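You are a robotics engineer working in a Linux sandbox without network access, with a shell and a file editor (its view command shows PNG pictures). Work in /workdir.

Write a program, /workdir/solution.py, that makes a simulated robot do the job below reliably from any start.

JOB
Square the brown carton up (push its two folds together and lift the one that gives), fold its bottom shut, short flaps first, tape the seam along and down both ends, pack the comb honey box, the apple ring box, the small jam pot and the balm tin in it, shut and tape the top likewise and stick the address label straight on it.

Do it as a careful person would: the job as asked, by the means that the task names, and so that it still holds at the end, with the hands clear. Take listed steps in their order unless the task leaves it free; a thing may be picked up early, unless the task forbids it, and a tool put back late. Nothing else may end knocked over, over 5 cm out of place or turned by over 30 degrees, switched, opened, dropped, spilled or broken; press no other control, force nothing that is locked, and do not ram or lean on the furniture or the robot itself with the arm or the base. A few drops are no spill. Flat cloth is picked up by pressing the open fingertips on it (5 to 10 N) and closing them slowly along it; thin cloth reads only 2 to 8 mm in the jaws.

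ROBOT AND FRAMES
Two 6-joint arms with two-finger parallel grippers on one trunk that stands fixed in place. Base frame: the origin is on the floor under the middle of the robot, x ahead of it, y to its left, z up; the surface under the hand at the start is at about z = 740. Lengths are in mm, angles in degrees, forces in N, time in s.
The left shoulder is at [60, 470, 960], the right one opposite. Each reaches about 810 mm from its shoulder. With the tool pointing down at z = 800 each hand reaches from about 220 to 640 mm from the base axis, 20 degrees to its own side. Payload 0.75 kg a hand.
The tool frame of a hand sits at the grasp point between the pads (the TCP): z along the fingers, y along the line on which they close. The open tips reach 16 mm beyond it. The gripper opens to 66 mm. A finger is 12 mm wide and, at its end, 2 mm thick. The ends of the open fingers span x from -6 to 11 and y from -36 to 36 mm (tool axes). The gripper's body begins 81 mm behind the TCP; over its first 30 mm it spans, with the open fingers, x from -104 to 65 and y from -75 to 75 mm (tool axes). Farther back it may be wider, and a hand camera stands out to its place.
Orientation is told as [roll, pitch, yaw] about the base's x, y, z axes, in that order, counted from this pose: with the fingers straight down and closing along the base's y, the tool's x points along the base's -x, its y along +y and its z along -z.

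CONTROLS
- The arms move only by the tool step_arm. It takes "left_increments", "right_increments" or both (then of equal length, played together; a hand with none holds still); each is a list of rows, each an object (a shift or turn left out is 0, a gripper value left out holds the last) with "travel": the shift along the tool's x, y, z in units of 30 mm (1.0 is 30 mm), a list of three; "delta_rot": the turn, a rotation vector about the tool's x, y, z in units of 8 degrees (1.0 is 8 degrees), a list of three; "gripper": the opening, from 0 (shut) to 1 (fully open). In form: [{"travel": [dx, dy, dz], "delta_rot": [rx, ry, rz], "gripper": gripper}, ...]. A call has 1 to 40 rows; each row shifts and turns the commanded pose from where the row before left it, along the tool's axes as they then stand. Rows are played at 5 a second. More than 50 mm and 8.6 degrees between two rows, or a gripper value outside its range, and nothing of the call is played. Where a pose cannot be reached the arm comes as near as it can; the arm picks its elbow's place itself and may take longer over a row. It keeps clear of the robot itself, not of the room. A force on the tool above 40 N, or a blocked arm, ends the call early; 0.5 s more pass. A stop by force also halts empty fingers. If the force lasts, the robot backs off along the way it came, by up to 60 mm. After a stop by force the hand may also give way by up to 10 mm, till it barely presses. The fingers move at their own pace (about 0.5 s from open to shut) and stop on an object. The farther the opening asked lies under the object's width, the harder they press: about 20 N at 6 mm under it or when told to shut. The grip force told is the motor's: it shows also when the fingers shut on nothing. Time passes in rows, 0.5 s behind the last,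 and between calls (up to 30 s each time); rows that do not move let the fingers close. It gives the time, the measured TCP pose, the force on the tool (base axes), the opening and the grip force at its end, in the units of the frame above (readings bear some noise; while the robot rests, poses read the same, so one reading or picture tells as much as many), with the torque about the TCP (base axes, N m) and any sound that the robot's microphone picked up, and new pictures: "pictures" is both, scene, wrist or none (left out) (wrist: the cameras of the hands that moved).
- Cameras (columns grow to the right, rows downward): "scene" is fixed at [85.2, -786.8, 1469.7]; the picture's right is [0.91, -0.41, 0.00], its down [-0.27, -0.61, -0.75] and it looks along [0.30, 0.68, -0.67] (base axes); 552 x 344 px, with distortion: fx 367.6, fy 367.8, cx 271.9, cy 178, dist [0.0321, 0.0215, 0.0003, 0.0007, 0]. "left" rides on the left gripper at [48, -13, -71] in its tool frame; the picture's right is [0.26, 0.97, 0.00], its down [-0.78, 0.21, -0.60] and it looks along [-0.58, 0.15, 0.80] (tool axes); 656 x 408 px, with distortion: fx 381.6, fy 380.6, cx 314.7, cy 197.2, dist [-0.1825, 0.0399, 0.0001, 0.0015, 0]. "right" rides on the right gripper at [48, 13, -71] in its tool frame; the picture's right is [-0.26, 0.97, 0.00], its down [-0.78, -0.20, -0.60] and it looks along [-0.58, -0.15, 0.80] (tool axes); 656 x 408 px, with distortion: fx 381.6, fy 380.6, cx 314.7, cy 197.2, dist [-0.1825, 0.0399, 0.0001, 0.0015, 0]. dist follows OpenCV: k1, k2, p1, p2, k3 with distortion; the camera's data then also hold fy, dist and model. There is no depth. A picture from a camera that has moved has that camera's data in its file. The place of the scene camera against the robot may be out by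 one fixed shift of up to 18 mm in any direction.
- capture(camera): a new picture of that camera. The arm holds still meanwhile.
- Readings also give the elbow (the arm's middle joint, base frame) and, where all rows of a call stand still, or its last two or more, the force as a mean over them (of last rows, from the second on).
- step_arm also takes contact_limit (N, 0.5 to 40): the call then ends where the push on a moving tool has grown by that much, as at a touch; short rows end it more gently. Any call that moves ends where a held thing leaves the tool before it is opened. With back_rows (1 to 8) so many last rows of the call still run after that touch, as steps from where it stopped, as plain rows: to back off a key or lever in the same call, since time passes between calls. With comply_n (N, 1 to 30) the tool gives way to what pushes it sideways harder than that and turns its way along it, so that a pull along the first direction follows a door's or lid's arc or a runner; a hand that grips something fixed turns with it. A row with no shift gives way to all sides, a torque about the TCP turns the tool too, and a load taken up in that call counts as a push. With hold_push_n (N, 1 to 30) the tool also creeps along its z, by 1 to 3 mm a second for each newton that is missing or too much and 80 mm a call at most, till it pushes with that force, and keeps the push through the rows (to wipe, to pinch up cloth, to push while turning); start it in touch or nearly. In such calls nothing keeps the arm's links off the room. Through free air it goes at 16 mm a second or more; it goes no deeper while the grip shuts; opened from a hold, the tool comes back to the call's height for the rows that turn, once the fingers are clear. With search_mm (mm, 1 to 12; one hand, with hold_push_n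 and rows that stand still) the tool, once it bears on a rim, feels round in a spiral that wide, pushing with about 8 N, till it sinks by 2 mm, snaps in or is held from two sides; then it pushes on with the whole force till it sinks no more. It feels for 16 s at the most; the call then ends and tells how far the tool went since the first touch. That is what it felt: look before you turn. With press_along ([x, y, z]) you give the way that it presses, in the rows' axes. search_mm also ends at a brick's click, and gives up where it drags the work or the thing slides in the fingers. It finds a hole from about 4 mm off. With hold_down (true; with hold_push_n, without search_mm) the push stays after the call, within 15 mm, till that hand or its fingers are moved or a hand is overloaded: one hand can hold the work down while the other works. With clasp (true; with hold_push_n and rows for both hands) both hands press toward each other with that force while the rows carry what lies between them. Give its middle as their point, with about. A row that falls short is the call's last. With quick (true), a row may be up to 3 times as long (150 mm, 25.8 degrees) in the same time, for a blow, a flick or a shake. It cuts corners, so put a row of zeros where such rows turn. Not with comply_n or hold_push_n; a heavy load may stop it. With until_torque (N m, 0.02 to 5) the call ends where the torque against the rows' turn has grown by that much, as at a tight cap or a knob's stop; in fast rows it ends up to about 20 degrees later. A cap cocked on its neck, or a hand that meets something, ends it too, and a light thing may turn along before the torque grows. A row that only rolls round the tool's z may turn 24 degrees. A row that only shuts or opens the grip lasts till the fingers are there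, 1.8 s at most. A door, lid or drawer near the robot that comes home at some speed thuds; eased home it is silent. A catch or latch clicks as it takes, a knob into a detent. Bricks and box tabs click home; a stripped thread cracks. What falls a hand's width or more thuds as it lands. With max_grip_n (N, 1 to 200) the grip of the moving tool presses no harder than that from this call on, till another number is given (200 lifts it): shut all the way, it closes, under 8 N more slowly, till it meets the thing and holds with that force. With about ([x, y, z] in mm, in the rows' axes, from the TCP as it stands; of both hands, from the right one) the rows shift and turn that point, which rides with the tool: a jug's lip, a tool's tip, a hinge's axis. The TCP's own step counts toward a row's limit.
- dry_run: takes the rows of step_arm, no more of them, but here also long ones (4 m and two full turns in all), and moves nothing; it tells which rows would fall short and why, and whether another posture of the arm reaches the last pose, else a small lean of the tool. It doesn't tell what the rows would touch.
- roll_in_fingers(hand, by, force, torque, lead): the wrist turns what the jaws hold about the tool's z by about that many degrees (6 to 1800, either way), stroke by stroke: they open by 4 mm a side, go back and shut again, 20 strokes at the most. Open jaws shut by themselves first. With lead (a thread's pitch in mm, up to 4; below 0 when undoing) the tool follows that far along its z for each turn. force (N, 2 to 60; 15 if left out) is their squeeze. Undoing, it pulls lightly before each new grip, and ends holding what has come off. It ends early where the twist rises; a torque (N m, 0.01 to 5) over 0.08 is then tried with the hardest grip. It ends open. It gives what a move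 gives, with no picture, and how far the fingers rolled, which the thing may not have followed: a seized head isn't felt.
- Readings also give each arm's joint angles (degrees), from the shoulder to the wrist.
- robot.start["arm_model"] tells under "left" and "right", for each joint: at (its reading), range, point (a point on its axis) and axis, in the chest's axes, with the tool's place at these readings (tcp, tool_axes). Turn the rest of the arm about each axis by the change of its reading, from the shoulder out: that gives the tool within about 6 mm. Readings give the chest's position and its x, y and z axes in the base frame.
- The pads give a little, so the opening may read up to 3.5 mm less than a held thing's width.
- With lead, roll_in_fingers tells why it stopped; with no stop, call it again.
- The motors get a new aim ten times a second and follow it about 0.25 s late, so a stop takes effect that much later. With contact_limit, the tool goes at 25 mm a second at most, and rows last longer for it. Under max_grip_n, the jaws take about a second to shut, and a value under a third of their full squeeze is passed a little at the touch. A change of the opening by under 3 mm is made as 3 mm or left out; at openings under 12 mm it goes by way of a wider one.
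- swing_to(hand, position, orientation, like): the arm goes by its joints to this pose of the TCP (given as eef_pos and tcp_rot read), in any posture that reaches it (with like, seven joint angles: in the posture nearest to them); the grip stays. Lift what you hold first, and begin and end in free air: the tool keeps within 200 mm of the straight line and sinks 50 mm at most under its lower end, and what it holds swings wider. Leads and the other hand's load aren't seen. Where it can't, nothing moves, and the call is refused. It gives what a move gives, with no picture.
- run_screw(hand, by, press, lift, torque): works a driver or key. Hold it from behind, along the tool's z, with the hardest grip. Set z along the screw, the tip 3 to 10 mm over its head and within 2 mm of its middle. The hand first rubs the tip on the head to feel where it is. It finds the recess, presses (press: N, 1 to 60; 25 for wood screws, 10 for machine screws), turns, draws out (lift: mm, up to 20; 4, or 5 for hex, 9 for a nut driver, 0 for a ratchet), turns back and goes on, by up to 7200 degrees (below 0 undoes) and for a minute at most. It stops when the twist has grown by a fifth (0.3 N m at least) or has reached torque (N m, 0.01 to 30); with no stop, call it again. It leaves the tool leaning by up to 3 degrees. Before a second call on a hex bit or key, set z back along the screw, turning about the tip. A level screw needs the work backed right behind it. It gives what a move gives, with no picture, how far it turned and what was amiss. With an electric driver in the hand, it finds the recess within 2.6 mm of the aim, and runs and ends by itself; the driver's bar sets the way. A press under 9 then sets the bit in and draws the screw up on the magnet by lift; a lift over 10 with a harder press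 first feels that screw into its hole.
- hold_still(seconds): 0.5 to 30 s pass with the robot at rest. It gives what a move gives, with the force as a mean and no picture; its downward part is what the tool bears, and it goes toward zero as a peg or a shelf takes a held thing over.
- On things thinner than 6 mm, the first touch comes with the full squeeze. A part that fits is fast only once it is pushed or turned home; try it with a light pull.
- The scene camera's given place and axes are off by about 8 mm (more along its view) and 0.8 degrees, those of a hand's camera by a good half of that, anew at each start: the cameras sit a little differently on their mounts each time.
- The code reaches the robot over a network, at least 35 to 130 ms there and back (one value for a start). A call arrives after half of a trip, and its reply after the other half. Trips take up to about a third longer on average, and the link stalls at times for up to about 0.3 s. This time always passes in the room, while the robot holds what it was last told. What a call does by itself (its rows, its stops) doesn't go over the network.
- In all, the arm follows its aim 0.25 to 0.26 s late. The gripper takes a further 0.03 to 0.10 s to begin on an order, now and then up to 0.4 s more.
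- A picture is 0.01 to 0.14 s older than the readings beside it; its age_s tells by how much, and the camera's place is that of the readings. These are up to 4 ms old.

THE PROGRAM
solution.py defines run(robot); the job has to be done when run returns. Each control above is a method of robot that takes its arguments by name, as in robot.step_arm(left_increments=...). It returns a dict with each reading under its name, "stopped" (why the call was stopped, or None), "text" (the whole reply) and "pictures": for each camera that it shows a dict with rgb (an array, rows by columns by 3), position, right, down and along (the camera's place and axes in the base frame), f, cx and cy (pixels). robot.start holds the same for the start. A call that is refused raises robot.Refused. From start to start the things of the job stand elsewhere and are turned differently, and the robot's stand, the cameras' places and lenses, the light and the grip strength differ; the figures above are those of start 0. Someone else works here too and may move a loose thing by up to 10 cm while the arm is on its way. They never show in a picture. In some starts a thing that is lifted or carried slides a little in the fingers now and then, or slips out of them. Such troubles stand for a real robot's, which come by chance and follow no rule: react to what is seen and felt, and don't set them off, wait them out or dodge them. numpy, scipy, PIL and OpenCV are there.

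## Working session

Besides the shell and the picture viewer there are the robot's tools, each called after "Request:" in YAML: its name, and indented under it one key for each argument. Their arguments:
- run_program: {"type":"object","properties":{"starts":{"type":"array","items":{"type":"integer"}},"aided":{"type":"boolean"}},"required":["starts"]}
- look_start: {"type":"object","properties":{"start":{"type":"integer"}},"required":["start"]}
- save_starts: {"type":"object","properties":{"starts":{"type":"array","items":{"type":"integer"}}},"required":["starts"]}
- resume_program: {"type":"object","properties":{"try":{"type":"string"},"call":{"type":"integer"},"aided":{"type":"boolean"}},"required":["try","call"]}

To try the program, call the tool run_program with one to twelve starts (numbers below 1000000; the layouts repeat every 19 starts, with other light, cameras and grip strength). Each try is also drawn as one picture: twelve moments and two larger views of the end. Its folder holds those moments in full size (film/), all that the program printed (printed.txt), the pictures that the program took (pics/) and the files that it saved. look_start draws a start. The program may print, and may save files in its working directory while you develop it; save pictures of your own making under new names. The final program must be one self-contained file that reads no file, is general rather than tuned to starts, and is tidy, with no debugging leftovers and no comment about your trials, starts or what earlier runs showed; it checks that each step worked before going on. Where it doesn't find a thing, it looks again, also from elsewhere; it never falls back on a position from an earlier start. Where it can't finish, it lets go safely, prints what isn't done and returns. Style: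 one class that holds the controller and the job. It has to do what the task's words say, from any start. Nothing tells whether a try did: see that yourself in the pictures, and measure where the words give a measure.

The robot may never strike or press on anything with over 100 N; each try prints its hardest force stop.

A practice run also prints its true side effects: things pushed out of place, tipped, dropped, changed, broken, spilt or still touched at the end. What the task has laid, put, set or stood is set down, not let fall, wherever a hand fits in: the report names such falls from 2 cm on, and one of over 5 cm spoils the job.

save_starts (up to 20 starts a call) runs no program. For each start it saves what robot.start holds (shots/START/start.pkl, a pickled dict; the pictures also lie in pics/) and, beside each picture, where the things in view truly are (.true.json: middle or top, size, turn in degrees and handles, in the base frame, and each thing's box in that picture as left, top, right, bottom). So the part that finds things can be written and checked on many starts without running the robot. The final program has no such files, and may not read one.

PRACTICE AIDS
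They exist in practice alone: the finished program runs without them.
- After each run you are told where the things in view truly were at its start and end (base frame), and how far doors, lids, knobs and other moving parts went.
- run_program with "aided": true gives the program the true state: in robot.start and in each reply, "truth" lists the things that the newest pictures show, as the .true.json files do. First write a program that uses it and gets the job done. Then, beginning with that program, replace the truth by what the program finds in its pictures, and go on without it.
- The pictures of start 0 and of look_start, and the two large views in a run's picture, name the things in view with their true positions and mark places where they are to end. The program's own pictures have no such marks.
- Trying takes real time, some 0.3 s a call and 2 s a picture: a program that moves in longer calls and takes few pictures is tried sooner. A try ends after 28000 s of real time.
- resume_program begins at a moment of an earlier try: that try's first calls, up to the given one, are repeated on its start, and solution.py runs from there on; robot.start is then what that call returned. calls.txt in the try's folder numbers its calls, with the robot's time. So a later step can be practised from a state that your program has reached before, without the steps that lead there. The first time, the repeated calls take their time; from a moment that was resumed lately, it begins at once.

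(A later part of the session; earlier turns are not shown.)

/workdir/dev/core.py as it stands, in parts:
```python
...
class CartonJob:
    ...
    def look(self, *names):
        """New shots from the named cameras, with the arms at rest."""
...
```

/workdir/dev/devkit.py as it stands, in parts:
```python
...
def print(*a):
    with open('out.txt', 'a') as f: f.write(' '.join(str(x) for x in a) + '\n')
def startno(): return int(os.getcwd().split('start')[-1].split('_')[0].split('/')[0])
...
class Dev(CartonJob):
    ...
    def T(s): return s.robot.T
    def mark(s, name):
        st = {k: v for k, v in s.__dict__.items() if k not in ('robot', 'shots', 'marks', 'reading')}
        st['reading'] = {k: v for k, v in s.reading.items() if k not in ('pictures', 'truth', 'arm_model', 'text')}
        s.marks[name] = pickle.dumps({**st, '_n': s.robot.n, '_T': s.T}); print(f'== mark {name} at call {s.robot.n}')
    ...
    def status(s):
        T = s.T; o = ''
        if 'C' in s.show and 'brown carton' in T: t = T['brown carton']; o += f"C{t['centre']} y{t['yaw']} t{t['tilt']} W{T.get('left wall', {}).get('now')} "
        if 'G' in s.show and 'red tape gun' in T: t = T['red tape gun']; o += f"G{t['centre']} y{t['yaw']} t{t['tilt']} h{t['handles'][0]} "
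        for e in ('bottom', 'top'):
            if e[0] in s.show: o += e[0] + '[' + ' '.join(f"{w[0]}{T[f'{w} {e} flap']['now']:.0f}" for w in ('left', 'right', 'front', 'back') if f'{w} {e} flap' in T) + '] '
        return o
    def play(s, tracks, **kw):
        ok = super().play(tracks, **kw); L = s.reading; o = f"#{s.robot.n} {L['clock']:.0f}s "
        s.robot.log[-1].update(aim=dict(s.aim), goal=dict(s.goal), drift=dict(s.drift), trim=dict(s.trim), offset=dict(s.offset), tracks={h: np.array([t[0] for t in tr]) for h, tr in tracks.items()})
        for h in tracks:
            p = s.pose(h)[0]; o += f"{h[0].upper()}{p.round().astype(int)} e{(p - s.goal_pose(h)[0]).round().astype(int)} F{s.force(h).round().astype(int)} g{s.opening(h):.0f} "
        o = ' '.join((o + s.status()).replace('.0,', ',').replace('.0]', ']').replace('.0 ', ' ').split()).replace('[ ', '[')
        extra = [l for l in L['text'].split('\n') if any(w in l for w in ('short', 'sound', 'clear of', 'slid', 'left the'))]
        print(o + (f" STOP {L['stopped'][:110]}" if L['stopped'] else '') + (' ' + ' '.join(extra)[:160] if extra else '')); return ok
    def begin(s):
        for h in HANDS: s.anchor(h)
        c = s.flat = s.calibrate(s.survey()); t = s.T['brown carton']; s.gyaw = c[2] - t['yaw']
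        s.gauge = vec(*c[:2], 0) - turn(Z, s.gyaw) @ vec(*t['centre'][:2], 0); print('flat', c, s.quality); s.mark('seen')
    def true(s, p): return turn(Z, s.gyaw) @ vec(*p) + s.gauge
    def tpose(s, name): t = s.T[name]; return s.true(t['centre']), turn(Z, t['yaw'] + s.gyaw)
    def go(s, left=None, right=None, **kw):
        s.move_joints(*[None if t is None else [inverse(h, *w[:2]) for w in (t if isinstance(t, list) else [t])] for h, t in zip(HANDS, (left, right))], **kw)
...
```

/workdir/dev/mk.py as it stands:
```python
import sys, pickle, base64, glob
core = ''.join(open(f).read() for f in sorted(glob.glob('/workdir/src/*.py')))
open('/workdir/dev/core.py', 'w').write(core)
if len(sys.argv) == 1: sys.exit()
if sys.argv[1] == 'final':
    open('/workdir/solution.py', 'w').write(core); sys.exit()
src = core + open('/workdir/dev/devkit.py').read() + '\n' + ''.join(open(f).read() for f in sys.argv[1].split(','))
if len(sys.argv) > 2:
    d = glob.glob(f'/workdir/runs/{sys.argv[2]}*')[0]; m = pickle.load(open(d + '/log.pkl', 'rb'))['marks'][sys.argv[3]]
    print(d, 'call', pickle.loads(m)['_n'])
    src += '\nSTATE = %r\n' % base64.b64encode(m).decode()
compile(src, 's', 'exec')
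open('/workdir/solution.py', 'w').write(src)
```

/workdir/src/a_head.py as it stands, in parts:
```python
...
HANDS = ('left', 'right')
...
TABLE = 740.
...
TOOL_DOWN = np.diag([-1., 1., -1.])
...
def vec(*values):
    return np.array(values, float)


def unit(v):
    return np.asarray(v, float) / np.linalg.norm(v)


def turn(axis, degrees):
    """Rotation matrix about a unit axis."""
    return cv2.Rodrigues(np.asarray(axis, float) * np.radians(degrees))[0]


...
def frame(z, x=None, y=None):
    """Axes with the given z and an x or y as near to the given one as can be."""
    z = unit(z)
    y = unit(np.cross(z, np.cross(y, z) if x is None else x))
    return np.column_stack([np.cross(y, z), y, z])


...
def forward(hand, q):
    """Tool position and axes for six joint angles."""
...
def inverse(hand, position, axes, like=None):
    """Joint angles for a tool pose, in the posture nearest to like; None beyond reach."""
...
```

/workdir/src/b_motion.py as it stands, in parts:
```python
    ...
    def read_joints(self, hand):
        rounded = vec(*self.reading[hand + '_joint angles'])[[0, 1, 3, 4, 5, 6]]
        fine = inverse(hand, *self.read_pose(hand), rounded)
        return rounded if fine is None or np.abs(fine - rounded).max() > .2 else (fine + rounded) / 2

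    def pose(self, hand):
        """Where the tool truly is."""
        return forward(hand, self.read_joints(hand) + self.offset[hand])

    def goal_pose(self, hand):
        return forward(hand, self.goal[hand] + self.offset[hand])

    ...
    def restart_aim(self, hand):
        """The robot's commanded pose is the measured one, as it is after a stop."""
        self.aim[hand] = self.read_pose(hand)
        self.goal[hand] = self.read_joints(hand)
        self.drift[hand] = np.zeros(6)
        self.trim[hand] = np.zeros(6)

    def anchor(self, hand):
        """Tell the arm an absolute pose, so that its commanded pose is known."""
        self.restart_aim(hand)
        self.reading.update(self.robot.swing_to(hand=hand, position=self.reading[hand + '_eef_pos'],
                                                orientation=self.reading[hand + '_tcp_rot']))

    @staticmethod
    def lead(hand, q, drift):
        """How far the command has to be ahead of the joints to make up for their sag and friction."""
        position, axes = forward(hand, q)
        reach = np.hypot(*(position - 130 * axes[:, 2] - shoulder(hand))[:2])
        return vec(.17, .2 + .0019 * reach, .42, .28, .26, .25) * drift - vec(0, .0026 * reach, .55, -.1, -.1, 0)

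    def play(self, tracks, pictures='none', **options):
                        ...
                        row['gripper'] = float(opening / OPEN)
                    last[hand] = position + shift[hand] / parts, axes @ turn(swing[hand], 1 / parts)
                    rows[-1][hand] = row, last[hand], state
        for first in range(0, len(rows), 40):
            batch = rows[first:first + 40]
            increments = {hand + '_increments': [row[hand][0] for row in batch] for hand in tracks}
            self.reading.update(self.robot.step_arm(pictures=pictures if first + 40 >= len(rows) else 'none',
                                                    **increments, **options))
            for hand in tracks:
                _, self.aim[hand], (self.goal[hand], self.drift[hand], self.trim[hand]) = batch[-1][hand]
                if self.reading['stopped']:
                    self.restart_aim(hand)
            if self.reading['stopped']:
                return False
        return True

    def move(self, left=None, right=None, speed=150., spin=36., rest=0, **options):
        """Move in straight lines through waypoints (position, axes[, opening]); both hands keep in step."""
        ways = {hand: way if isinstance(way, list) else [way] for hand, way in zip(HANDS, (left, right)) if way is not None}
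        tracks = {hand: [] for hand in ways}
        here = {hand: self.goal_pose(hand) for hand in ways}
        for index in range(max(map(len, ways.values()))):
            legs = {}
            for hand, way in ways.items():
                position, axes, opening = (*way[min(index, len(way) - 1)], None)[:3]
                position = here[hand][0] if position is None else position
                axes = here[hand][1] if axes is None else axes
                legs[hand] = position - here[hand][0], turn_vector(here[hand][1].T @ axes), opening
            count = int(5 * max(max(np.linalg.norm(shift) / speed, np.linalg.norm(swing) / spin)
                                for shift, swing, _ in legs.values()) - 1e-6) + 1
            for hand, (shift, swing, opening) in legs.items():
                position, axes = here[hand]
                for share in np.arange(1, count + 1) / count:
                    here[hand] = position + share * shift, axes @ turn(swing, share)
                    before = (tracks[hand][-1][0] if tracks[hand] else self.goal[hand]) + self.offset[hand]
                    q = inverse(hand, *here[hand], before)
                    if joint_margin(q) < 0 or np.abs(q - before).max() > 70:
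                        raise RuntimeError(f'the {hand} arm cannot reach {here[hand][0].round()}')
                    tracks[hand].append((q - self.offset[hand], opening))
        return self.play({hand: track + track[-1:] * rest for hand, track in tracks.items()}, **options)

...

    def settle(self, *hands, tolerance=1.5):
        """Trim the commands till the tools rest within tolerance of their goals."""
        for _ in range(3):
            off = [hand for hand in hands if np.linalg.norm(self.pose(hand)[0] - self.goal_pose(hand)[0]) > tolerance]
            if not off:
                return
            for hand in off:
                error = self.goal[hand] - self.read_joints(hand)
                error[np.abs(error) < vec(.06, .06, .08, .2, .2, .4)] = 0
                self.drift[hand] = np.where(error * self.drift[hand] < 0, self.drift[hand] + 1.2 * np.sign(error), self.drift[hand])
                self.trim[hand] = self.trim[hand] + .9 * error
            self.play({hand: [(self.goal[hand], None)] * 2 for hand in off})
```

View /workdir/v/m.png

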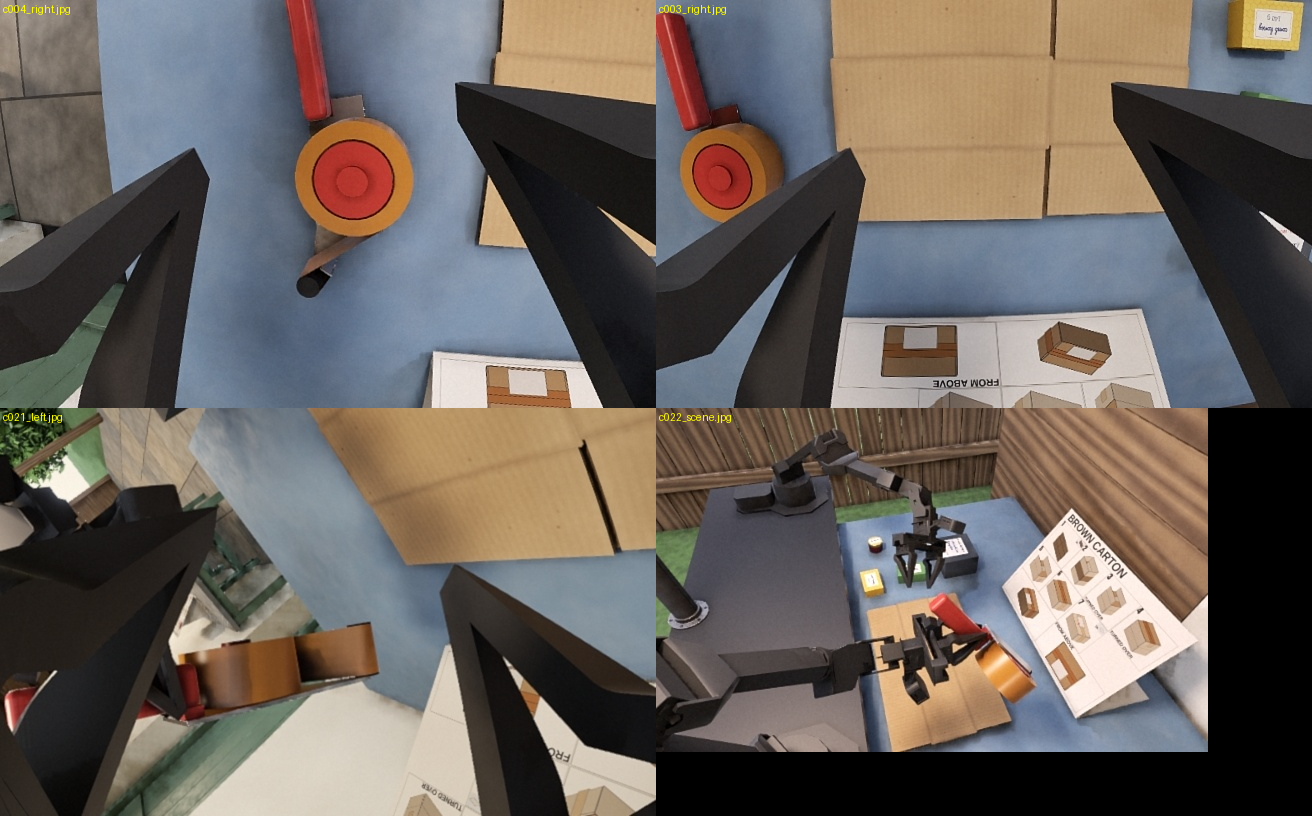

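```bash
cd /workdir; head -4 runs/010_start24/calls.txt | cut -c1-200; python3 - <<'E'
import re
p='/workdir/src/b_motion.py'; s=open(p).read()
s=s.replace('''        """Tell the arm an absolute pose, so that its commanded pose is known."""
        self.restart_aim(hand)
        self.reading.update(self.robot.swing_to(hand=hand, position=self.reading[hand + '_eef_pos'],
                                                orientation=self.reading[hand + '_tcp_rot']))
''','''        """Tell the arm, as an absolute pose, to stay where it is, so that its commanded pose is known."""
        self.restart_aim(hand)
        position, axes = forward(hand, self.goal[hand] + self.lead(hand, self.goal[hand], 0))
        angles = Rotation.from_matrix(axes @ TOOL_DOWN).as_euler('xyz', degrees=True)
        try:
            self.reading.update(self.robot.swing_to(hand=hand, position=position.tolist(), orientation=angles.tolist(),
                                                    like=self.reading[hand + '_joint angles']))
            self.aim[hand] = position, axes
        except self.robot.Refused:
            pass
''')
s=s.replace('''            for hand in tracks:
                _, self.aim[hand], (self.goal[hand], self.drift[hand], self.trim[hand]) = batch[-1][hand]
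                if self.reading['stopped']:
                    self.restart_aim(hand)
            if self.reading['stopped']:
                return False
        return True
''','''            if self.reading['stopped']:
                for hand in tracks:
                    self.anchor(hand)
                return False
            for hand in tracks:
                _, self.aim[hand], (self.goal[hand], self.drift[hand], self.trim[hand]) = batch[-1][hand]
        return True

    def eased(self, hand, track, rest):
        """A track that slows down before its end and then rests."""
        before, (last, opening) = track[-2][0] if len(track) > 1 else self.goal[hand], track[-1]
        return track[:-1] + [(before + share * (last - before), opening) for share in (.6, .88)] + track[-1:] * (1 + rest)
''')
s=s.replace("return self.play({hand: track + track[-1:] * rest for hand, track in tracks.items()}, **options)","return self.play({hand: self.eased(hand, track, rest) for hand, track in tracks.items()}, **options)")
i=s.index('    def settle(')
s=s[:i]+'''    def settle(self, *hands, tolerance=1.5):
        """Trim the commands till the tools rest within tolerance of their goals."""
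        for _ in range(3):
            off = [hand for hand in hands if np.linalg.norm(self.pose(hand)[0] - self.goal_pose(hand)[0]) > tolerance]
            if not off:
                return
            for hand in off:
                error = self.goal[hand] - self.read_joints(hand)
                error[np.abs(error) < vec(.08, .08, .1, .3, .3, .6)] = 0
                sliding = self.drift[hand] * np.sign(error) > .9
                self.trim[hand] = self.trim[hand] + .8 * error * sliding
                self.drift[hand] = np.where(error == 0, self.drift[hand], np.sign(error))
            self.play({hand: [(self.goal[hand], None)] * 3 for hand in off})
'''
open(p,'w').write(s)
p='/workdir/dev/devkit.py'; s=open(p).read()
s=s.replace("    def play(s, tracks, **kw):\n        ok = super().play(tracks, **kw); L = s.reading;","    def anchor(s, h):\n        s.why = s.reading.get('stopped') or getattr(s, 'why', None); super().anchor(h)\n    def play(s, tracks, **kw):\n        s.why = None; ok = super().play(tracks, **kw); L = s.reading;")
s=s.replace("""(f" STOP {L['stopped'][:110]}" if L['stopped'] else '')""","""(f" STOP {s.why[:90]}" if s.why else '')""")
open(p,'w').write(s)
E
cat > dev/e7.py <<'E'
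def cs(a): return np.cos(np.radians(a))
def sn(a): return np.sin(np.radians(a))
def ending(s):
    s.move((s.goal_pose('left')[0] + vec(-10, 20, 30), None), (s.goal_pose('right')[0] + vec(0, -15, 50), None), speed=40, pictures='both'); s.robot.hold_still(seconds=3); s.look('left', 'right', 'scene'); s.mark('sq')
def square1(s):
    s.show = 'C'; c = vec(*s.flat[:2], TABLE); u, v, _ = turn(Z, s.flat[2]).T
    def L(uu, z, lean=11.5):
        R = frame(-Z * cs(lean) + u * sn(lean), x=u); return c + u * uu + Z * z - R @ vec(8, 0, 17), R, 50
    def R_(uu, z, lean):
        R = frame(-Z * cs(lean) - u * sn(lean), x=-u); return c + u * uu + Z * z - R @ vec(8, 0, 17), R, 50
    s.go(L(-128, 150), R_(300, 150, 10), opening=50)
    s.move(L(-128, 25), R_(300, 25, 10), rest=1); s.settle(*HANDS)
    s.move(L(-128, 1), R_(300, 2, 10), speed=40)
    s.move(L(-110, 1), R_(278, 2, 10), speed=20, pictures='both')
    for a in (6, 12, 20, 30, 45, 60, 75, 90, 100):
        k = max(0, 1 - a / 40)
        if not s.move(L(-118 + 8 * k, 1), R_(120 + 170 * cs(a) + 3.6 * sn(a) - 12 * k, 170 * sn(a) - 5, 10 - a / 10), speed=40, pictures='both' if a in (12, 30, 60, 100) else 'none'): break
    ending(s)
def square2(s):
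    s.show = 'Cb'; c = vec(*s.flat[:2], TABLE); u, v, _ = turn(Z, s.flat[2]).T
    def L(vv, z, lean=45):
        R = frame(-Z * cs(lean) + v * sn(lean), x=Z); return c + u * 10 + v * vv + Z * z - R @ vec(3, 0, 17.5), R, 0
    def L(vv, z, lean=45):
        d = unit(v * .8 + u * .6); R = frame(-Z * cs(lean) + d * sn(lean), y=Z)
        if R[:, 0] @ u > 0: R = R @ turn(Z, 180)
        return c + u * 85 + v * vv + Z * z - R @ vec(3, 0, 17.5), R, 0
    def R_(uu, z, lean):
        R = frame(-Z * cs(lean) - u * sn(lean), x=-u); return c + u * uu + Z * z - R @ vec(8, 0, 17), R, 50
    s.go(L(-150, 120), R_(300, 150, 35), opening=0)
    s.move(L(-150, 25), R_(300, 25, 35), rest=1); s.settle(*HANDS)
    s.move(L(-146, 6), R_(300, 2, 35), speed=30, rest=1); s.settle('left', tolerance=1); s.look('left', 'scene')
    s.move(L(-126, 6), speed=20, pictures='both')
    s.move(L(-126, -8), speed=20, pictures='both')
    s.move(None, R_(282, 1, 35), speed=20)
    for a in (6, 12, 20, 30, 45, 60, 75, 90, 100):
        if not s.move(None, R_(120 + 164 * cs(a) + 6 * sn(a), 164 * sn(a) - 4, 35 - a / 4), speed=50, pictures='both' if a in (12, 30, 60, 100) else 'none'): break
    ending(s)
def gun(s, lean, press):
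    s.show = 'GC'; p, G = s.tpose('red tape gun'); R = frame(-Z, x=-G[:, 0]); g = p + G @ vec(-42, -17, 0); g[2] = 762
    c = vec(*s.flat[:2], TABLE); u, v, _ = turn(Z, s.flat[2]).T
    RL = frame(-Z * cs(30) + u * sn(30), x=-u)
    s.go((c - u * 90 + Z * 120, RL), (g + Z * 130, R), opening=50); s.move((c - u * 90 + Z * 14, RL), (g + Z * 55, R), speed=60, rest=1); s.settle('right'); s.move(None, (g, R), speed=60)
    s.move(None, (g, R, 0), rest=4); tp, tR = s.pose('right'); P = turn(Y, 37); Gt = P @ tR.T @ G; rt = P @ tR.T @ (p + G @ vec(141.5, -50.5, 0) - tp)
    s.move(None, (g + Z * 130, R), speed=60); s.move(None, (g + Z * 220, R))
    def at(roller, th, t=-u):
        back = Z * cs(th) + t * sn(th); Gw = frame(np.cross(Z, t), x=-back); R = Gw @ Gt.T; return roller - R @ rt, R
    def rep():
        tp, tR = s.pose('right'); t = s.T['red tape gun']; print('   gun in tool', tR.T @ (s.true(t['centre']) - tp), tR.T @ (s.true(t['handles'][0]) - tp), 'model', rt + Gt @ vec(-141.5, 50.5, 0), rt + Gt @ vec(-230.5, 33.5, 0), [k for k in s.T if 'tape' in k])
    s.go(None, at(c + u * 260 + Z * 110, lean)); s.look('left', 'scene'); rep(); s.mark('gun')
    s.move(None, at(c + u * 260 + Z * 40, lean), speed=60); s.move(None, at(c + u * 260 + Z * (25 - press), lean), speed=20, pictures='both'); rep()
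    s.move(None, at(c + u * 200 + Z * (25 - press), lean), speed=40); s.look('left', 'scene'); rep()
    s.move(None, at(c + u * 110 + Z * (25 - press), lean), speed=40); s.look('left', 'scene'); rep()
    s.move(None, at(c + u * 110 + Z * (25 - press), -30), spin=20); s.look('left', 'scene'); rep()
    s.move(None, at(c + u * 110 + Z * (25 - press), -55), spin=20); s.look('left', 'scene'); rep()
    s.move(None, at(c + u * 100 + Z * 90, -30), speed=40); s.look('left', 'scene'); rep()
def exp(s):
    s.begin(); k = startno()
    if k == 5: square1(s)
    if k == 24: square2(s)
    if k == 43: gun(s, 20, 8)
E
cd dev; python3 mk.py e7.py; python3 - <<'E'
from lib import *
c=vec(359,-146,740);u,v,_=turn(Z,-89.6).T
cs=lambda a:np.cos(np.radians(a)); sn=lambda a:np.sin(np.radians(a))
for d in (v,unit(v*.8+u*.6)):
  for sgn in (1,-1):
    R=frame(-Z*cs(45)+d*sn(45),y=Z*sgn); print(R[:,0],inverse('left',c+u*85-v*150+Z*20,R))
E
```

```text
1 0.8 s swing_to
2 1.6 s swing_to
3 3.5 s step_arm
4 5.8 s step_arm
[-0.  1.  0.] None
[ 0. -1.  0.] None
[ 0.6  0.8 -0. ] None
[-0.6 -0.8  0. ] None
```

```bash
cd /workdir/dev; python3 - <<'E'
s=open('e7.py').read()
i=s.index('def square1'); j=s.index('def gun(')
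s=s[:i]+'''def square1(s, ll, rl, rz=2, tip=False):
    s.show = 'C'; c = vec(*s.flat[:2], TABLE); u, v, _ = turn(Z, s.flat[2]).T
    def L(uu, z, lean=ll):
        R = frame(-Z * cs(lean) + u * sn(lean), x=u); return c + u * uu + Z * z - R @ vec(8, 0, 17), R, 50
    def R_(uu, z, lean=rl):
        R = frame(-Z * cs(lean) - u * sn(lean), x=-u); return c + u * uu + Z * z - R @ vec(8, 0, 17), R, 50
    lz = 1 if ll < 30 else 4
    s.go(L(-128, 150), R_(300, 150), opening=50)
    s.move(L(-128, 25), R_(300, 25), rest=1); s.settle(*HANDS)
    s.move(L(-128, lz), R_(300, rz), speed=40); s.settle(*HANDS, tolerance=1)
    s.move(L(-110, lz), R_(276, rz), speed=20, pictures='both')
    for a in (6, 12, 18, 24, 32, 45, 60, 75, 90, 100):
        k = max(0, 1 - a / 60)
        if not s.move(L(-118 + 8 * k, lz), R_(120 + 170 * cs(a) + 3.6 * sn(a) - 14 * k, 170 * sn(a) - 6 + rz - (8 * (1 - k) if tip else 0), rl * k + 5 * (1 - k)), speed=40, pictures='both' if a in (12, 24, 45, 100) else 'none'): break
    ending(s)
def square2(s):
    s.show = 'Cb'; c = vec(*s.flat[:2], TABLE); u, v, _ = turn(Z, s.flat[2]).T
    def L(vv, z, lean=40):
        d = unit(v * .7 + u * .7); R = frame(-Z * cs(lean) + d * sn(lean), x=v - u)
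        return c + u * 25 + v * vv + Z * z - R @ vec(8, 0, 17.5), R, 0
    def R_(uu, z, lean):
        R = frame(-Z * cs(lean) - u * sn(lean), x=-u); return c + u * uu + Z * z - R @ vec(8, 0, 17), R, 50
    s.go(L(-150, 120), R_(300, 150, 35), opening=0)
    s.move(L(-150, 25), R_(300, 25, 35), rest=1); s.settle(*HANDS)
    s.move(L(-146, 6), R_(300, 2, 35), speed=30, rest=1); s.settle('left', tolerance=1); s.look('left', 'scene')
    s.move(L(-128, 6), speed=20, pictures='both')
    s.move(L(-128, -8), speed=20, pictures='both')
    s.move(None, R_(282, 1, 35), speed=20)
    for a in (6, 12, 20, 30, 45, 60, 75, 90, 100):
        if not s.move(None, R_(120 + 164 * cs(a) + 6 * sn(a), 164 * sn(a) - 4, 35 - a / 4), speed=50, pictures='both' if a in (12, 30, 60, 100) else 'none'): break
    ending(s)
'''+s[j:s.index('def exp(')]+'''def exp(s):
    s.begin(); k = startno()
    if k == 5: square1(s, 12.5, 10)
    if k == 24: square1(s, 19.5, 3.5)
    if k == 62: square1(s, 42, 3.5)
    if k == 81: square1(s, 42, 40, 10, True)
    if k == 100: square2(s)
    if k == 43: gun(s, 20, 8)
'''
open('e7.py','w').write(s)
E
python3 mk.py e7.py
```

```text
(no output)
```

Request:
run_program:
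  starts: [5,24,43,62,81,100]
  aided: true

```text
start 5: the program ran to its end; ended at 77 s after 32 calls; force stops 1, the hardest at 40 N; side effects: none; picture: runs/011_start5/film.png
truly, at the start (base frame, mm): brown carton middle [358.0, -145.0, 742.0], turned -90.0 degrees; comb honey box middle [253.0, 70.0, 755.0], turned -87.0 degrees; brown carton inside top [313.0, -145.0, 828.0], turned -90.0 degrees; apple ring box middle [380.0, 79.0, 758.0], turned 174.0 degrees; small jam pot middle [292.0, 238.0, 759.0], turned 8.0 degrees; balm tin middle [435.0, 207.0, 753.0], turned -171.0 degrees; address label middle [503.0, 100.0, 815.0], turned -90.0 degrees; label feeder middle [529.0, 100.0, 777.0], turned -90.0 degrees; brown carton left wall middle [358.0, -110.0, 749.0], turned to 2.0 degrees (shut 90.0, open 0.0); brown carton left bottom flap middle [268.0, -110.0, 749.0], turned to 0.0 degrees (shut 90.0, open 0.0); brown carton front bottom flap middle [264.0, -145.0, 742.0], turned to 0.0 degrees (shut 90.0, open 0.0); brown carton left top flap middle [448.0, -110.0, 749.0], turned to 0.0 degrees (shut 90.0, open 0.0); brown carton back wall middle [358.0, -315.0, 752.0], turned to 178.0 degrees (shut 90.0, open 0.0); brown carton back bottom flap middle [264.0, -315.0, 752.0], turned to 0.0 degrees (shut 90.0, open 0.0); brown carton front top flap middle [452.0, -145.0, 742.0], turned to 0.0 degrees (shut 90.0, open 0.0); brown carton back top flap middle [452.0, -315.0, 752.0], turned to 0.0 degrees (shut 90.0, open 0.0)
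truly, at the end (base frame, mm): brown carton middle [360.0, -134.0, 742.0], turned -90.0 degrees; comb honey box middle [253.0, 70.0, 755.0], turned -87.0 degrees; brown carton inside top [315.0, -135.0, 829.0], turned -90.0 degrees; apple ring box middle [380.0, 79.0, 758.0], turned 174.0 degrees; small jam pot middle [292.0, 238.0, 759.0], turned 8.0 degrees; balm tin middle [435.0, 207.0, 753.0], turned -171.0 degrees; address label middle [503.0, 100.0, 815.0], turned -90.0 degrees; brown carton left wall middle [360.0, -99.0, 749.0], turned to 2.0 degrees (shut 90.0, open 0.0); brown carton left bottom flap middle [270.0, -100.0, 748.0], turned to 0.3 degrees (shut 90.0, open 0.0); brown carton left top flap middle [450.0, -99.0, 748.0], turned to 0.3 degrees (shut 90.0, open 0.0); brown carton front bottom flap middle [266.0, -135.0, 742.0], turned to 0.0 degrees (shut 90.0, open 0.0); label feeder middle [529.0, 100.0, 777.0], turned -90.0 degrees; brown carton back wall middle [361.0, -304.0, 752.0], turned to 178.0 degrees (shut 90.0, open 0.0); red tape gun middle [392.0, -576.0, 769.0], turned 10.0 degrees; brown carton back top flap middle [454.0, -304.0, 751.0], turned to 0.3 degrees (shut 90.0, open 0.0); brown carton back bottom flap middle [267.0, -305.0, 751.0], turned to 0.4 degrees (shut 90.0, open 0.0)
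truly, parts that move: brown carton left wall turns from 90 (shut) to 0 (open) degrees: 2 at the start, 2 to 2 on the way, 2 at the end; brown carton left bottom flap turns from 90 (shut) to 0 (open) degrees: 0 at the start, 0 to 0.3 on the way, 0.3 at the end; brown carton front bottom flap turns from 90 (shut) to 0 (open) degrees: 0 at the start, 0 to 0.1 on the way, 0 at the end; brown carton left top flap turns from 90 (shut) to 0 (open) degrees: 0 at the start, 0 to 0.3 on the way, 0.3 at the end; brown carton back wall turns from 90 (shut) to 0 (open) degrees: 178 at the start, 178 to 178 on the way, 178 at the end; brown carton back bottom flap turns from 90 (shut) to 0 (open) degrees: 0 at the start, 0 to 0.4 on the way, 0.4 at the end; brown carton front top flap turns from 90 (shut) to 0 (open) degrees: 0 at the start, 0 to 0.2 on the way, 0.2 at the end; brown carton back top flap turns from 90 (shut) to 0 (open) degrees: 0 at the start, 0 to 0.3 on the way, 0.3 at the end

start 24: the program ran to its end; ended at 87 s after 35 calls; force stops 1, the hardest at 40 N; side effects: none; picture: runs/011_start24/film.png
truly, at the start (base frame, mm): brown carton middle [358.0, -145.0, 742.0], turned -90.0 degrees; comb honey box middle [253.0, 70.0, 755.0], turned -87.0 degrees; brown carton inside top [313.0, -145.0, 828.0], turned -90.0 degrees; apple ring box middle [380.0, 79.0, 758.0], turned 174.0 degrees; small jam pot middle [292.0, 238.0, 759.0], turned 8.0 degrees; balm tin middle [435.0, 207.0, 753.0], turned -171.0 degrees; address label middle [503.0, 100.0, 815.0], turned -90.0 degrees; label feeder middle [529.0, 100.0, 777.0], turned -90.0 degrees; brown carton left bottom flap middle [268.0, -110.0, 749.0], turned to 0.0 degrees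 (shut 90.0, open 0.0); brown carton left wall middle [358.0, -110.0, 749.0], turned to 2.0 degrees (shut 90.0, open 0.0); brown carton front bottom flap middle [264.0, -145.0, 742.0], turned to 0.0 degrees (shut 90.0, open 0.0); brown carton back bottom flap middle [264.0, -315.0, 752.0], turned to 0.0 degrees (shut 90.0, open 0.0); brown carton back wall middle [358.0, -315.0, 752.0], turned to 178.0 degrees (shut 90.0, open 0.0); brown carton left top flap middle [448.0, -110.0, 749.0], turned to 0.0 degrees (shut 90.0, open 0.0); brown carton front top flap middle [452.0, -145.0, 742.0], turned to 0.0 degrees (shut 90.0, open 0.0); brown carton right bottom flap middle [268.0, -350.0, 745.0], turned to -0.0 degrees (shut 90.0, open 0.0)
truly, at the end (base frame, mm): brown carton middle [390.0, -207.0, 742.0], turned -84.0 degrees; comb honey box middle [253.0, 70.0, 755.0], turned -87.0 degrees; apple ring box middle [380.0, 79.0, 758.0], turned 174.0 degrees; address label middle [503.0, 100.0, 815.0], turned -90.0 degrees; brown carton back wall middle [398.0, -277.0, 900.0], turned to 114.6 degrees (shut 90.0, open 0.0); brown carton back bottom flap middle [305.0, -288.0, 900.0], turned to 0.1 degrees (shut 90.0, open 0.0); brown carton back top flap middle [491.0, -267.0, 900.0], turned to 0.2 degrees (shut 90.0, open 0.0); brown carton left bottom flap middle [291.0, -132.0, 822.0], turned to -0.0 degrees (shut 90.0, open 0.0); brown carton right wall middle [408.0, -363.0, 820.0], turned to 65.4 degrees (shut 90.0, open 0.0); brown carton right bottom flap middle [318.0, -373.0, 820.0], turned to 0.0 degrees (shut 90.0, open 0.0); label feeder middle [529.0, 100.0, 777.0], turned -90.0 degrees; brown carton right top flap middle [497.0, -353.0, 820.0], turned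 to 0.0 degrees (shut 90.0, open 0.0); brown carton front bottom flap middle [297.0, -218.0, 742.0], turned to 0.6 degrees (shut 90.0, open 0.0); red tape gun middle [392.0, -576.0, 769.0], turned 10.0 degrees; leaflet middle [737.0, -250.0, 873.0], turned -90.0 degrees
truly, parts that move: brown carton left bottom flap turns from 90 (shut) to 0 (open) degrees: 0 at the start, 0 to 0 on the way, -0 at the end; brown carton left wall turns from 90 (shut) to 0 (open) degrees: 2 at the start, 2 to 132.6 on the way, 132.6 at the end; brown carton front bottom flap turns from 90 (shut) to 0 (open) degrees: 0 at the start, 0 to 0.6 on the way, 0.6 at the end; brown carton back bottom flap turns from 90 (shut) to 0 (open) degrees: 0 at the start, 0 to 0.1 on the way, 0.1 at the end; brown carton back wall turns from 90 (shut) to 0 (open) degrees: 178 at the start, 47.4 to 178 on the way, 114.6 at the end; brown carton left top flap turns from 90 (shut) to 0 (open) degrees: 0 at the start, 0 to 0 on the way, 0 at the end; brown carton front top flap turns from 90 (shut) to 0 (open) degrees: 0 at the start, 0 to 0.2 on the way, 0.2 at the end; brown carton right bottom flap turns from 90 (shut) to 0 (open) degrees: -0 at the start, -0 to -0 on the way, 0 at the end

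start 43: the program ran to its end; ended at 74 s after 25 calls; force stops 0; side effects: parcel left is still touched; parcel gun is still touched; picture: runs/011_start43/film.png
truly, at the start (base frame, mm): brown carton middle [358.0, -145.0, 742.0], turned -90.0 degrees; comb honey box middle [253.0, 70.0, 755.0], turned -87.0 degrees; brown carton inside top [313.0, -145.0, 828.0], turned -90.0 degrees; apple ring box middle [380.0, 79.0, 758.0], turned 174.0 degrees; small jam pot middle [292.0, 238.0, 759.0], turned 8.0 degrees; balm tin middle [435.0, 207.0, 753.0], turned -171.0 degrees; address label middle [503.0, 100.0, 815.0], turned -90.0 degrees; label feeder middle [529.0, 100.0, 777.0], turned -90.0 degrees; brown carton left wall middle [358.0, -110.0, 749.0], turned to 2.0 degrees (shut 90.0, open 0.0); brown carton left bottom flap middle [268.0, -110.0, 749.0], turned to 0.0 degrees (shut 90.0, open 0.0); brown carton front bottom flap middle [264.0, -145.0, 742.0], turned to 0.0 degrees (shut 90.0, open 0.0); brown carton left top flap middle [448.0, -110.0, 749.0], turned to 0.0 degrees (shut 90.0, open 0.0); brown carton front top flap middle [452.0, -145.0, 742.0], turned to 0.0 degrees (shut 90.0, open 0.0); brown carton back wall middle [358.0, -315.0, 752.0], turned to 178.0 degrees (shut 90.0, open 0.0); brown carton back bottom flap middle [264.0, -315.0, 752.0], turned to 0.0 degrees (shut 90.0, open 0.0); brown carton back top flap middle [452.0, -315.0, 752.0], turned to 0.0 degrees (shut 90.0, open 0.0)
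truly, at the end (base frame, mm): brown carton middle [362.0, -153.0, 742.0], turned -90.0 degrees; comb honey box middle [253.0, 70.0, 755.0], turned -87.0 degrees; brown carton inside top [317.0, -153.0, 828.0], turned -90.0 degrees; apple ring box middle [380.0, 79.0, 758.0], turned 174.0 degrees; small jam pot middle [292.0, 238.0, 759.0], turned 8.0 degrees; balm tin middle [435.0, 207.0, 753.0], turned -171.0 degrees; address label middle [503.0, 100.0, 815.0], turned -90.0 degrees; brown carton left wall middle [362.0, -118.0, 749.0], turned to 2.0 degrees (shut 90.0, open 0.0); red tape gun middle [333.0, -249.0, 916.0], turned -157.0 degrees; brown carton left bottom flap middle [272.0, -118.0, 749.0], turned to 0.0 degrees (shut 90.0, open 0.0); brown carton left top flap middle [452.0, -118.0, 749.0], turned to 0.0 degrees (shut 90.0, open 0.0); brown carton front bottom flap middle [268.0, -153.0, 742.0], turned to 0.0 degrees (shut 90.0, open 0.0); brown carton front top flap middle [456.0, -154.0, 742.0], turned to 0.0 degrees (shut 90.0, open 0.0); brown carton back wall middle [361.0, -323.0, 752.0], turned to 178.0 degrees (shut 90.0, open 0.0); brown carton back top flap middle [455.0, -323.0, 752.0], turned to 0.0 degrees (shut 90.0, open 0.0); brown carton back bottom flap middle [268.0, -323.0, 752.0], turned to 0.0 degrees (shut 90.0, open 0.0)
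truly, parts that move: brown carton left wall turns from 90 (shut) to 0 (open) degrees: 2 at the start, 2 to 2 on the way, 2 at the end; brown carton left bottom flap turns from 90 (shut) to 0 (open) degrees: 0 at the start, 0 to 0 on the way, 0 at the end; brown carton front bottom flap turns from 90 (shut) to 0 (open) degrees: 0 at the start, 0 to 0 on the way, 0 at the end; brown carton left top flap turns from 90 (shut) to 0 (open) degrees: 0 at the start, 0 to 0 on the way, 0 at the end; brown carton front top flap turns from 90 (shut) to 0 (open) degrees: 0 at the start, 0 to 0 on the way, 0 at the end; brown carton back wall turns from 90 (shut) to 0 (open) degrees: 178 at the start, 178 to 178 on the way, 178 at the end; brown carton back bottom flap turns from 90 (shut) to 0 (open) degrees: 0 at the start, 0 to 0 on the way, 0 at the end; brown carton back top flap turns from 90 (shut) to 0 (open) degrees: 0 at the start, 0 to 0 on the way, 0 at the end

start 62: the program ran to its end; ended at 80 s after 34 calls; force stops 2, the hardest at 40 N; side effects: none; picture: runs/011_start62/film.png
truly, at the start (base frame, mm): brown carton middle [358.0, -145.0, 742.0], turned -90.0 degrees; comb honey box middle [253.0, 70.0, 755.0], turned -87.0 degrees; brown carton inside top [313.0, -145.0, 828.0], turned -90.0 degrees; apple ring box middle [380.0, 79.0, 758.0], turned 174.0 degrees; small jam pot middle [292.0, 238.0, 759.0], turned 8.0 degrees; balm tin middle [435.0, 207.0, 753.0], turned -171.0 degrees; address label middle [503.0, 100.0, 815.0], turned -90.0 degrees; brown carton left wall middle [358.0, -110.0, 749.0], turned to 2.0 degrees (shut 90.0, open 0.0); brown carton left bottom flap middle [268.0, -110.0, 749.0], turned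 to 0.0 degrees (shut 90.0, open 0.0); brown carton front bottom flap middle [264.0, -145.0, 742.0], turned to 0.0 degrees (shut 90.0, open 0.0); brown carton left top flap middle [448.0, -110.0, 749.0], turned to 0.0 degrees (shut 90.0, open 0.0); brown carton front top flap middle [452.0, -145.0, 742.0], turned to 0.0 degrees (shut 90.0, open 0.0); label feeder middle [529.0, 100.0, 777.0], turned -90.0 degrees; brown carton back wall middle [358.0, -315.0, 752.0], turned to 178.0 degrees (shut 90.0, open 0.0); brown carton back bottom flap middle [264.0, -315.0, 752.0], turned to 0.0 degrees (shut 90.0, open 0.0); brown carton back top flap middle [452.0, -315.0, 752.0], turned to 0.0 degrees (shut 90.0, open 0.0)
truly, at the end (base frame, mm): brown carton middle [369.0, -132.0, 742.0], turned -90.0 degrees; comb honey box middle [253.0, 70.0, 755.0], turned -87.0 degrees; brown carton inside top [324.0, -132.0, 829.0], turned -90.0 degrees; apple ring box middle [381.0, 79.0, 758.0], turned 174.0 degrees; small jam pot middle [292.0, 238.0, 759.0], turned 8.0 degrees; address label middle [503.0, 100.0, 815.0], turned -90.0 degrees; brown carton left wall middle [368.0, -97.0, 749.0], turned to 2.0 degrees (shut 90.0, open 0.0); brown carton left bottom flap middle [279.0, -98.0, 748.0], turned to 0.3 degrees (shut 90.0, open 0.0); brown carton left top flap middle [458.0, -96.0, 748.0], turned to 0.3 degrees (shut 90.0, open 0.0); brown carton front bottom flap middle [275.0, -133.0, 742.0], turned to 0.1 degrees (shut 90.0, open 0.0); brown carton front top flap middle [463.0, -132.0, 742.0], turned to 0.0 degrees (shut 90.0, open 0.0); label feeder middle [529.0, 100.0, 777.0], turned -90.0 degrees; brown carton right wall middle [370.0, -337.0, 745.0], turned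 to 2.0 degrees (shut 90.0, open 0.0); brown carton back wall middle [370.0, -302.0, 752.0], turned to 178.0 degrees (shut 90.0, open 0.0); red tape gun middle [392.0, -576.0, 769.0], turned 10.0 degrees; brown carton right bottom flap middle [280.0, -338.0, 745.0], turned to -0.1 degrees (shut 90.0, open 0.0)
truly, parts that move: brown carton left wall turns from 90 (shut) to 0 (open) degrees: 2 at the start, 2 to 2.1 on the way, 2 at the end; brown carton left bottom flap turns from 90 (shut) to 0 (open) degrees: 0 at the start, 0 to 0.3 on the way, 0.3 at the end; brown carton front bottom flap turns from 90 (shut) to 0 (open) degrees: 0 at the start, 0 to 0.1 on the way, 0.1 at the end; brown carton left top flap turns from 90 (shut) to 0 (open) degrees: 0 at the start, 0 to 0.3 on the way, 0.3 at the end; brown carton front top flap turns from 90 (shut) to 0 (open) degrees: 0 at the start, 0 to 0 on the way, 0 at the end; brown carton back wall turns from 90 (shut) to 0 (open) degrees: 178 at the start, 178 to 178 on the way, 178 at the end; brown carton back bottom flap turns from 90 (shut) to 0 (open) degrees: 0 at the start, 0 to 0 on the way, 0 at the end; brown carton back top flap turns from 90 (shut) to 0 (open) degrees: 0 at the start, 0 to 0 on the way, 0 at the end

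start 81: the program ran to its end; ended at 83 s after 35 calls; force stops 3, the hardest at 50 N; side effects: none; picture: runs/011_start81/film.png
truly, at the start (base frame, mm): brown carton middle [358.0, -145.0, 742.0], turned -90.0 degrees; comb honey box middle [253.0, 70.0, 755.0], turned -87.0 degrees; brown carton inside top [313.0, -145.0, 828.0], turned -90.0 degrees; apple ring box middle [380.0, 79.0, 758.0], turned 174.0 degrees; small jam pot middle [292.0, 238.0, 759.0], turned 8.0 degrees; balm tin middle [435.0, 207.0, 753.0], turned -171.0 degrees; address label middle [503.0, 100.0, 815.0], turned -90.0 degrees; brown carton left wall middle [358.0, -110.0, 749.0], turned to 2.0 degrees (shut 90.0, open 0.0); brown carton left top flap middle [448.0, -110.0, 749.0], turned to 0.0 degrees (shut 90.0, open 0.0); brown carton front top flap middle [452.0, -145.0, 742.0], turned to 0.0 degrees (shut 90.0, open 0.0); brown carton left bottom flap middle [268.0, -110.0, 749.0], turned to 0.0 degrees (shut 90.0, open 0.0); brown carton front bottom flap middle [264.0, -145.0, 742.0], turned to 0.0 degrees (shut 90.0, open 0.0); brown carton back wall middle [358.0, -315.0, 752.0], turned to 178.0 degrees (shut 90.0, open 0.0); brown carton back top flap middle [452.0, -315.0, 752.0], turned to 0.0 degrees (shut 90.0, open 0.0); brown carton back bottom flap middle [264.0, -315.0, 752.0], turned to 0.0 degrees (shut 90.0, open 0.0); brown carton right wall middle [358.0, -350.0, 745.0], turned to 2.0 degrees (shut 90.0, open 0.0)
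truly, at the end (base frame, mm): brown carton middle [359.0, -151.0, 742.0], turned -90.0 degrees; comb honey box middle [253.0, 70.0, 755.0], turned -87.0 degrees; brown carton inside top [314.0, -151.0, 828.0], turned -90.0 degrees; apple ring box middle [380.0, 79.0, 758.0], turned 174.0 degrees; small jam pot middle [292.0, 238.0, 759.0], turned 8.0 degrees; balm tin middle [435.0, 207.0, 753.0], turned -171.0 degrees; address label middle [503.0, 100.0, 815.0], turned -90.0 degrees; brown carton left wall middle [358.0, -116.0, 749.0], turned to 2.0 degrees (shut 90.0, open 0.0); brown carton left bottom flap middle [269.0, -117.0, 749.0], turned to 0.0 degrees (shut 90.0, open 0.0); brown carton left top flap middle [448.0, -116.0, 749.0], turned to 0.0 degrees (shut 90.0, open 0.0); brown carton front bottom flap middle [265.0, -152.0, 742.0], turned to 0.0 degrees (shut 90.0, open 0.0); brown carton front top flap middle [452.0, -151.0, 742.0], turned to 0.0 degrees (shut 90.0, open 0.0); label feeder middle [529.0, 100.0, 777.0], turned -90.0 degrees; brown carton back wall middle [359.0, -321.0, 752.0], turned to 178.0 degrees (shut 90.0, open 0.0); brown carton right wall middle [360.0, -356.0, 745.0], turned to 2.0 degrees (shut 90.0, open 0.0); brown carton back bottom flap middle [266.0, -322.0, 752.0], turned to 0.0 degrees (shut 90.0, open 0.0)
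truly, parts that move: brown carton left wall turns from 90 (shut) to 0 (open) degrees: 2 at the start, 2 to 2 on the way, 2 at the end; brown carton left top flap turns from 90 (shut) to 0 (open) degrees: 0 at the start, 0 to 0 on the way, 0 at the end; brown carton front top flap turns from 90 (shut) to 0 (open) degrees: 0 at the start, 0 to 0 on the way, 0 at the end; brown carton left bottom flap turns from 90 (shut) to 0 (open) degrees: 0 at the start, 0 to 0 on the way, 0 at the end; brown carton front bottom flap turns from 90 (shut) to 0 (open) degrees: 0 at the start, 0 to 0 on the way, 0 at the end; brown carton back wall turns from 90 (shut) to 0 (open) degrees: 178 at the start, 178 to 178 on the way, 178 at the end; brown carton back top flap turns from 90 (shut) to 0 (open) degrees: 0 at the start, 0 to 0 on the way, 0 at the end; brown carton back bottom flap turns from 90 (shut) to 0 (open) degrees: 0 at the start, 0 to 0 on the way, 0 at the end

start 100: the program ran to its end; ended at 79 s after 35 calls; force stops 0; side effects: none; picture: runs/011_start100/film.png
truly, at the start (base frame, mm): brown carton middle [358.0, -145.0, 742.0], turned -90.0 degrees; comb honey box middle [253.0, 70.0, 755.0], turned -87.0 degrees; brown carton inside top [313.0, -145.0, 828.0], turned -90.0 degrees; apple ring box middle [380.0, 79.0, 758.0], turned 174.0 degrees; small jam pot middle [292.0, 238.0, 759.0], turned 8.0 degrees; balm tin middle [435.0, 207.0, 753.0], turned -171.0 degrees; address label middle [503.0, 100.0, 815.0], turned -90.0 degrees; brown carton left wall middle [358.0, -110.0, 749.0], turned to 2.0 degrees (shut 90.0, open 0.0); brown carton left top flap middle [448.0, -110.0, 749.0], turned to 0.0 degrees (shut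 90.0, open 0.0); brown carton front top flap middle [452.0, -145.0, 742.0], turned to 0.0 degrees (shut 90.0, open 0.0); brown carton left bottom flap middle [268.0, -110.0, 749.0], turned to 0.0 degrees (shut 90.0, open 0.0); brown carton front bottom flap middle [264.0, -145.0, 742.0], turned to 0.0 degrees (shut 90.0, open 0.0); brown carton back wall middle [358.0, -315.0, 752.0], turned to 178.0 degrees (shut 90.0, open 0.0); brown carton back top flap middle [452.0, -315.0, 752.0], turned to 0.0 degrees (shut 90.0, open 0.0); brown carton back bottom flap middle [264.0, -315.0, 752.0], turned to 0.0 degrees (shut 90.0, open 0.0); brown carton right wall middle [358.0, -350.0, 745.0], turned to 2.0 degrees (shut 90.0, open 0.0)
truly, at the end (base frame, mm): comb honey box middle [253.0, 70.0, 755.0], turned -87.0 degrees; brown carton inside top [315.0, -143.0, 828.0], turned -91.0 degrees; apple ring box middle [380.0, 79.0, 758.0], turned 174.0 degrees; small jam pot middle [292.0, 238.0, 759.0], turned 8.0 degrees; address label middle [503.0, 100.0, 815.0], turned -90.0 degrees; brown carton back wall middle [357.0, -313.0, 752.0], turned to 178.0 degrees (shut 90.0, open 0.0); brown carton back bottom flap middle [263.0, -312.0, 752.0], turned to 0.0 degrees (shut 90.0, open 0.0); brown carton front bottom flap middle [265.0, -142.0, 742.0], turned to 0.0 degrees (shut 90.0, open 0.0); brown carton left bottom flap middle [270.0, -107.0, 749.0], turned to 0.0 degrees (shut 90.0, open 0.0); brown carton right wall middle [357.0, -349.0, 745.0], turned to 2.0 degrees (shut 90.0, open 0.0); brown carton back top flap middle [451.0, -314.0, 752.0], turned to 0.0 degrees (shut 90.0, open 0.0); brown carton right bottom flap middle [267.0, -347.0, 745.0], turned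 to -0.0 degrees (shut 90.0, open 0.0); brown carton right top flap middle [447.0, -349.0, 745.0], turned to -0.0 degrees (shut 90.0, open 0.0); brown carton left wall middle [360.0, -108.0, 749.0], turned to 2.0 degrees (shut 90.0, open 0.0); brown carton front top flap middle [453.0, -145.0, 742.0], turned to 0.0 degrees (shut 90.0, open 0.0); brown carton left top flap middle [450.0, -109.0, 749.0], turned to 0.0 degrees (shut 90.0, open 0.0)
truly, parts that move: brown carton left wall turns from 90 (shut) to 0 (open) degrees: 2 at the start, 2 to 2 on the way, 2 at the end; brown carton left top flap turns from 90 (shut) to 0 (open) degrees: 0 at the start, 0 to 0 on the way, 0 at the end; brown carton front top flap turns from 90 (shut) to 0 (open) degrees: 0 at the start, 0 to 0 on the way, 0 at the end; brown carton left bottom flap turns from 90 (shut) to 0 (open) degrees: 0 at the start, 0 to 0 on the way, 0 at the end; brown carton front bottom flap turns from 90 (shut) to 0 (open) degrees: 0 at the start, 0 to 0 on the way, 0 at the end; brown carton back wall turns from 90 (shut) to 0 (open) degrees: 178 at the start, 178 to 178 on the way, 178 at the end; brown carton back top flap turns from 90 (shut) to 0 (open) degrees: 0 at the start, 0 to 0 on the way, 0 at the end; brown carton back bottom flap turns from 90 (shut) to 0 (open) degrees: 0 at the start, 0 to 0 on the way, 0 at the end
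```

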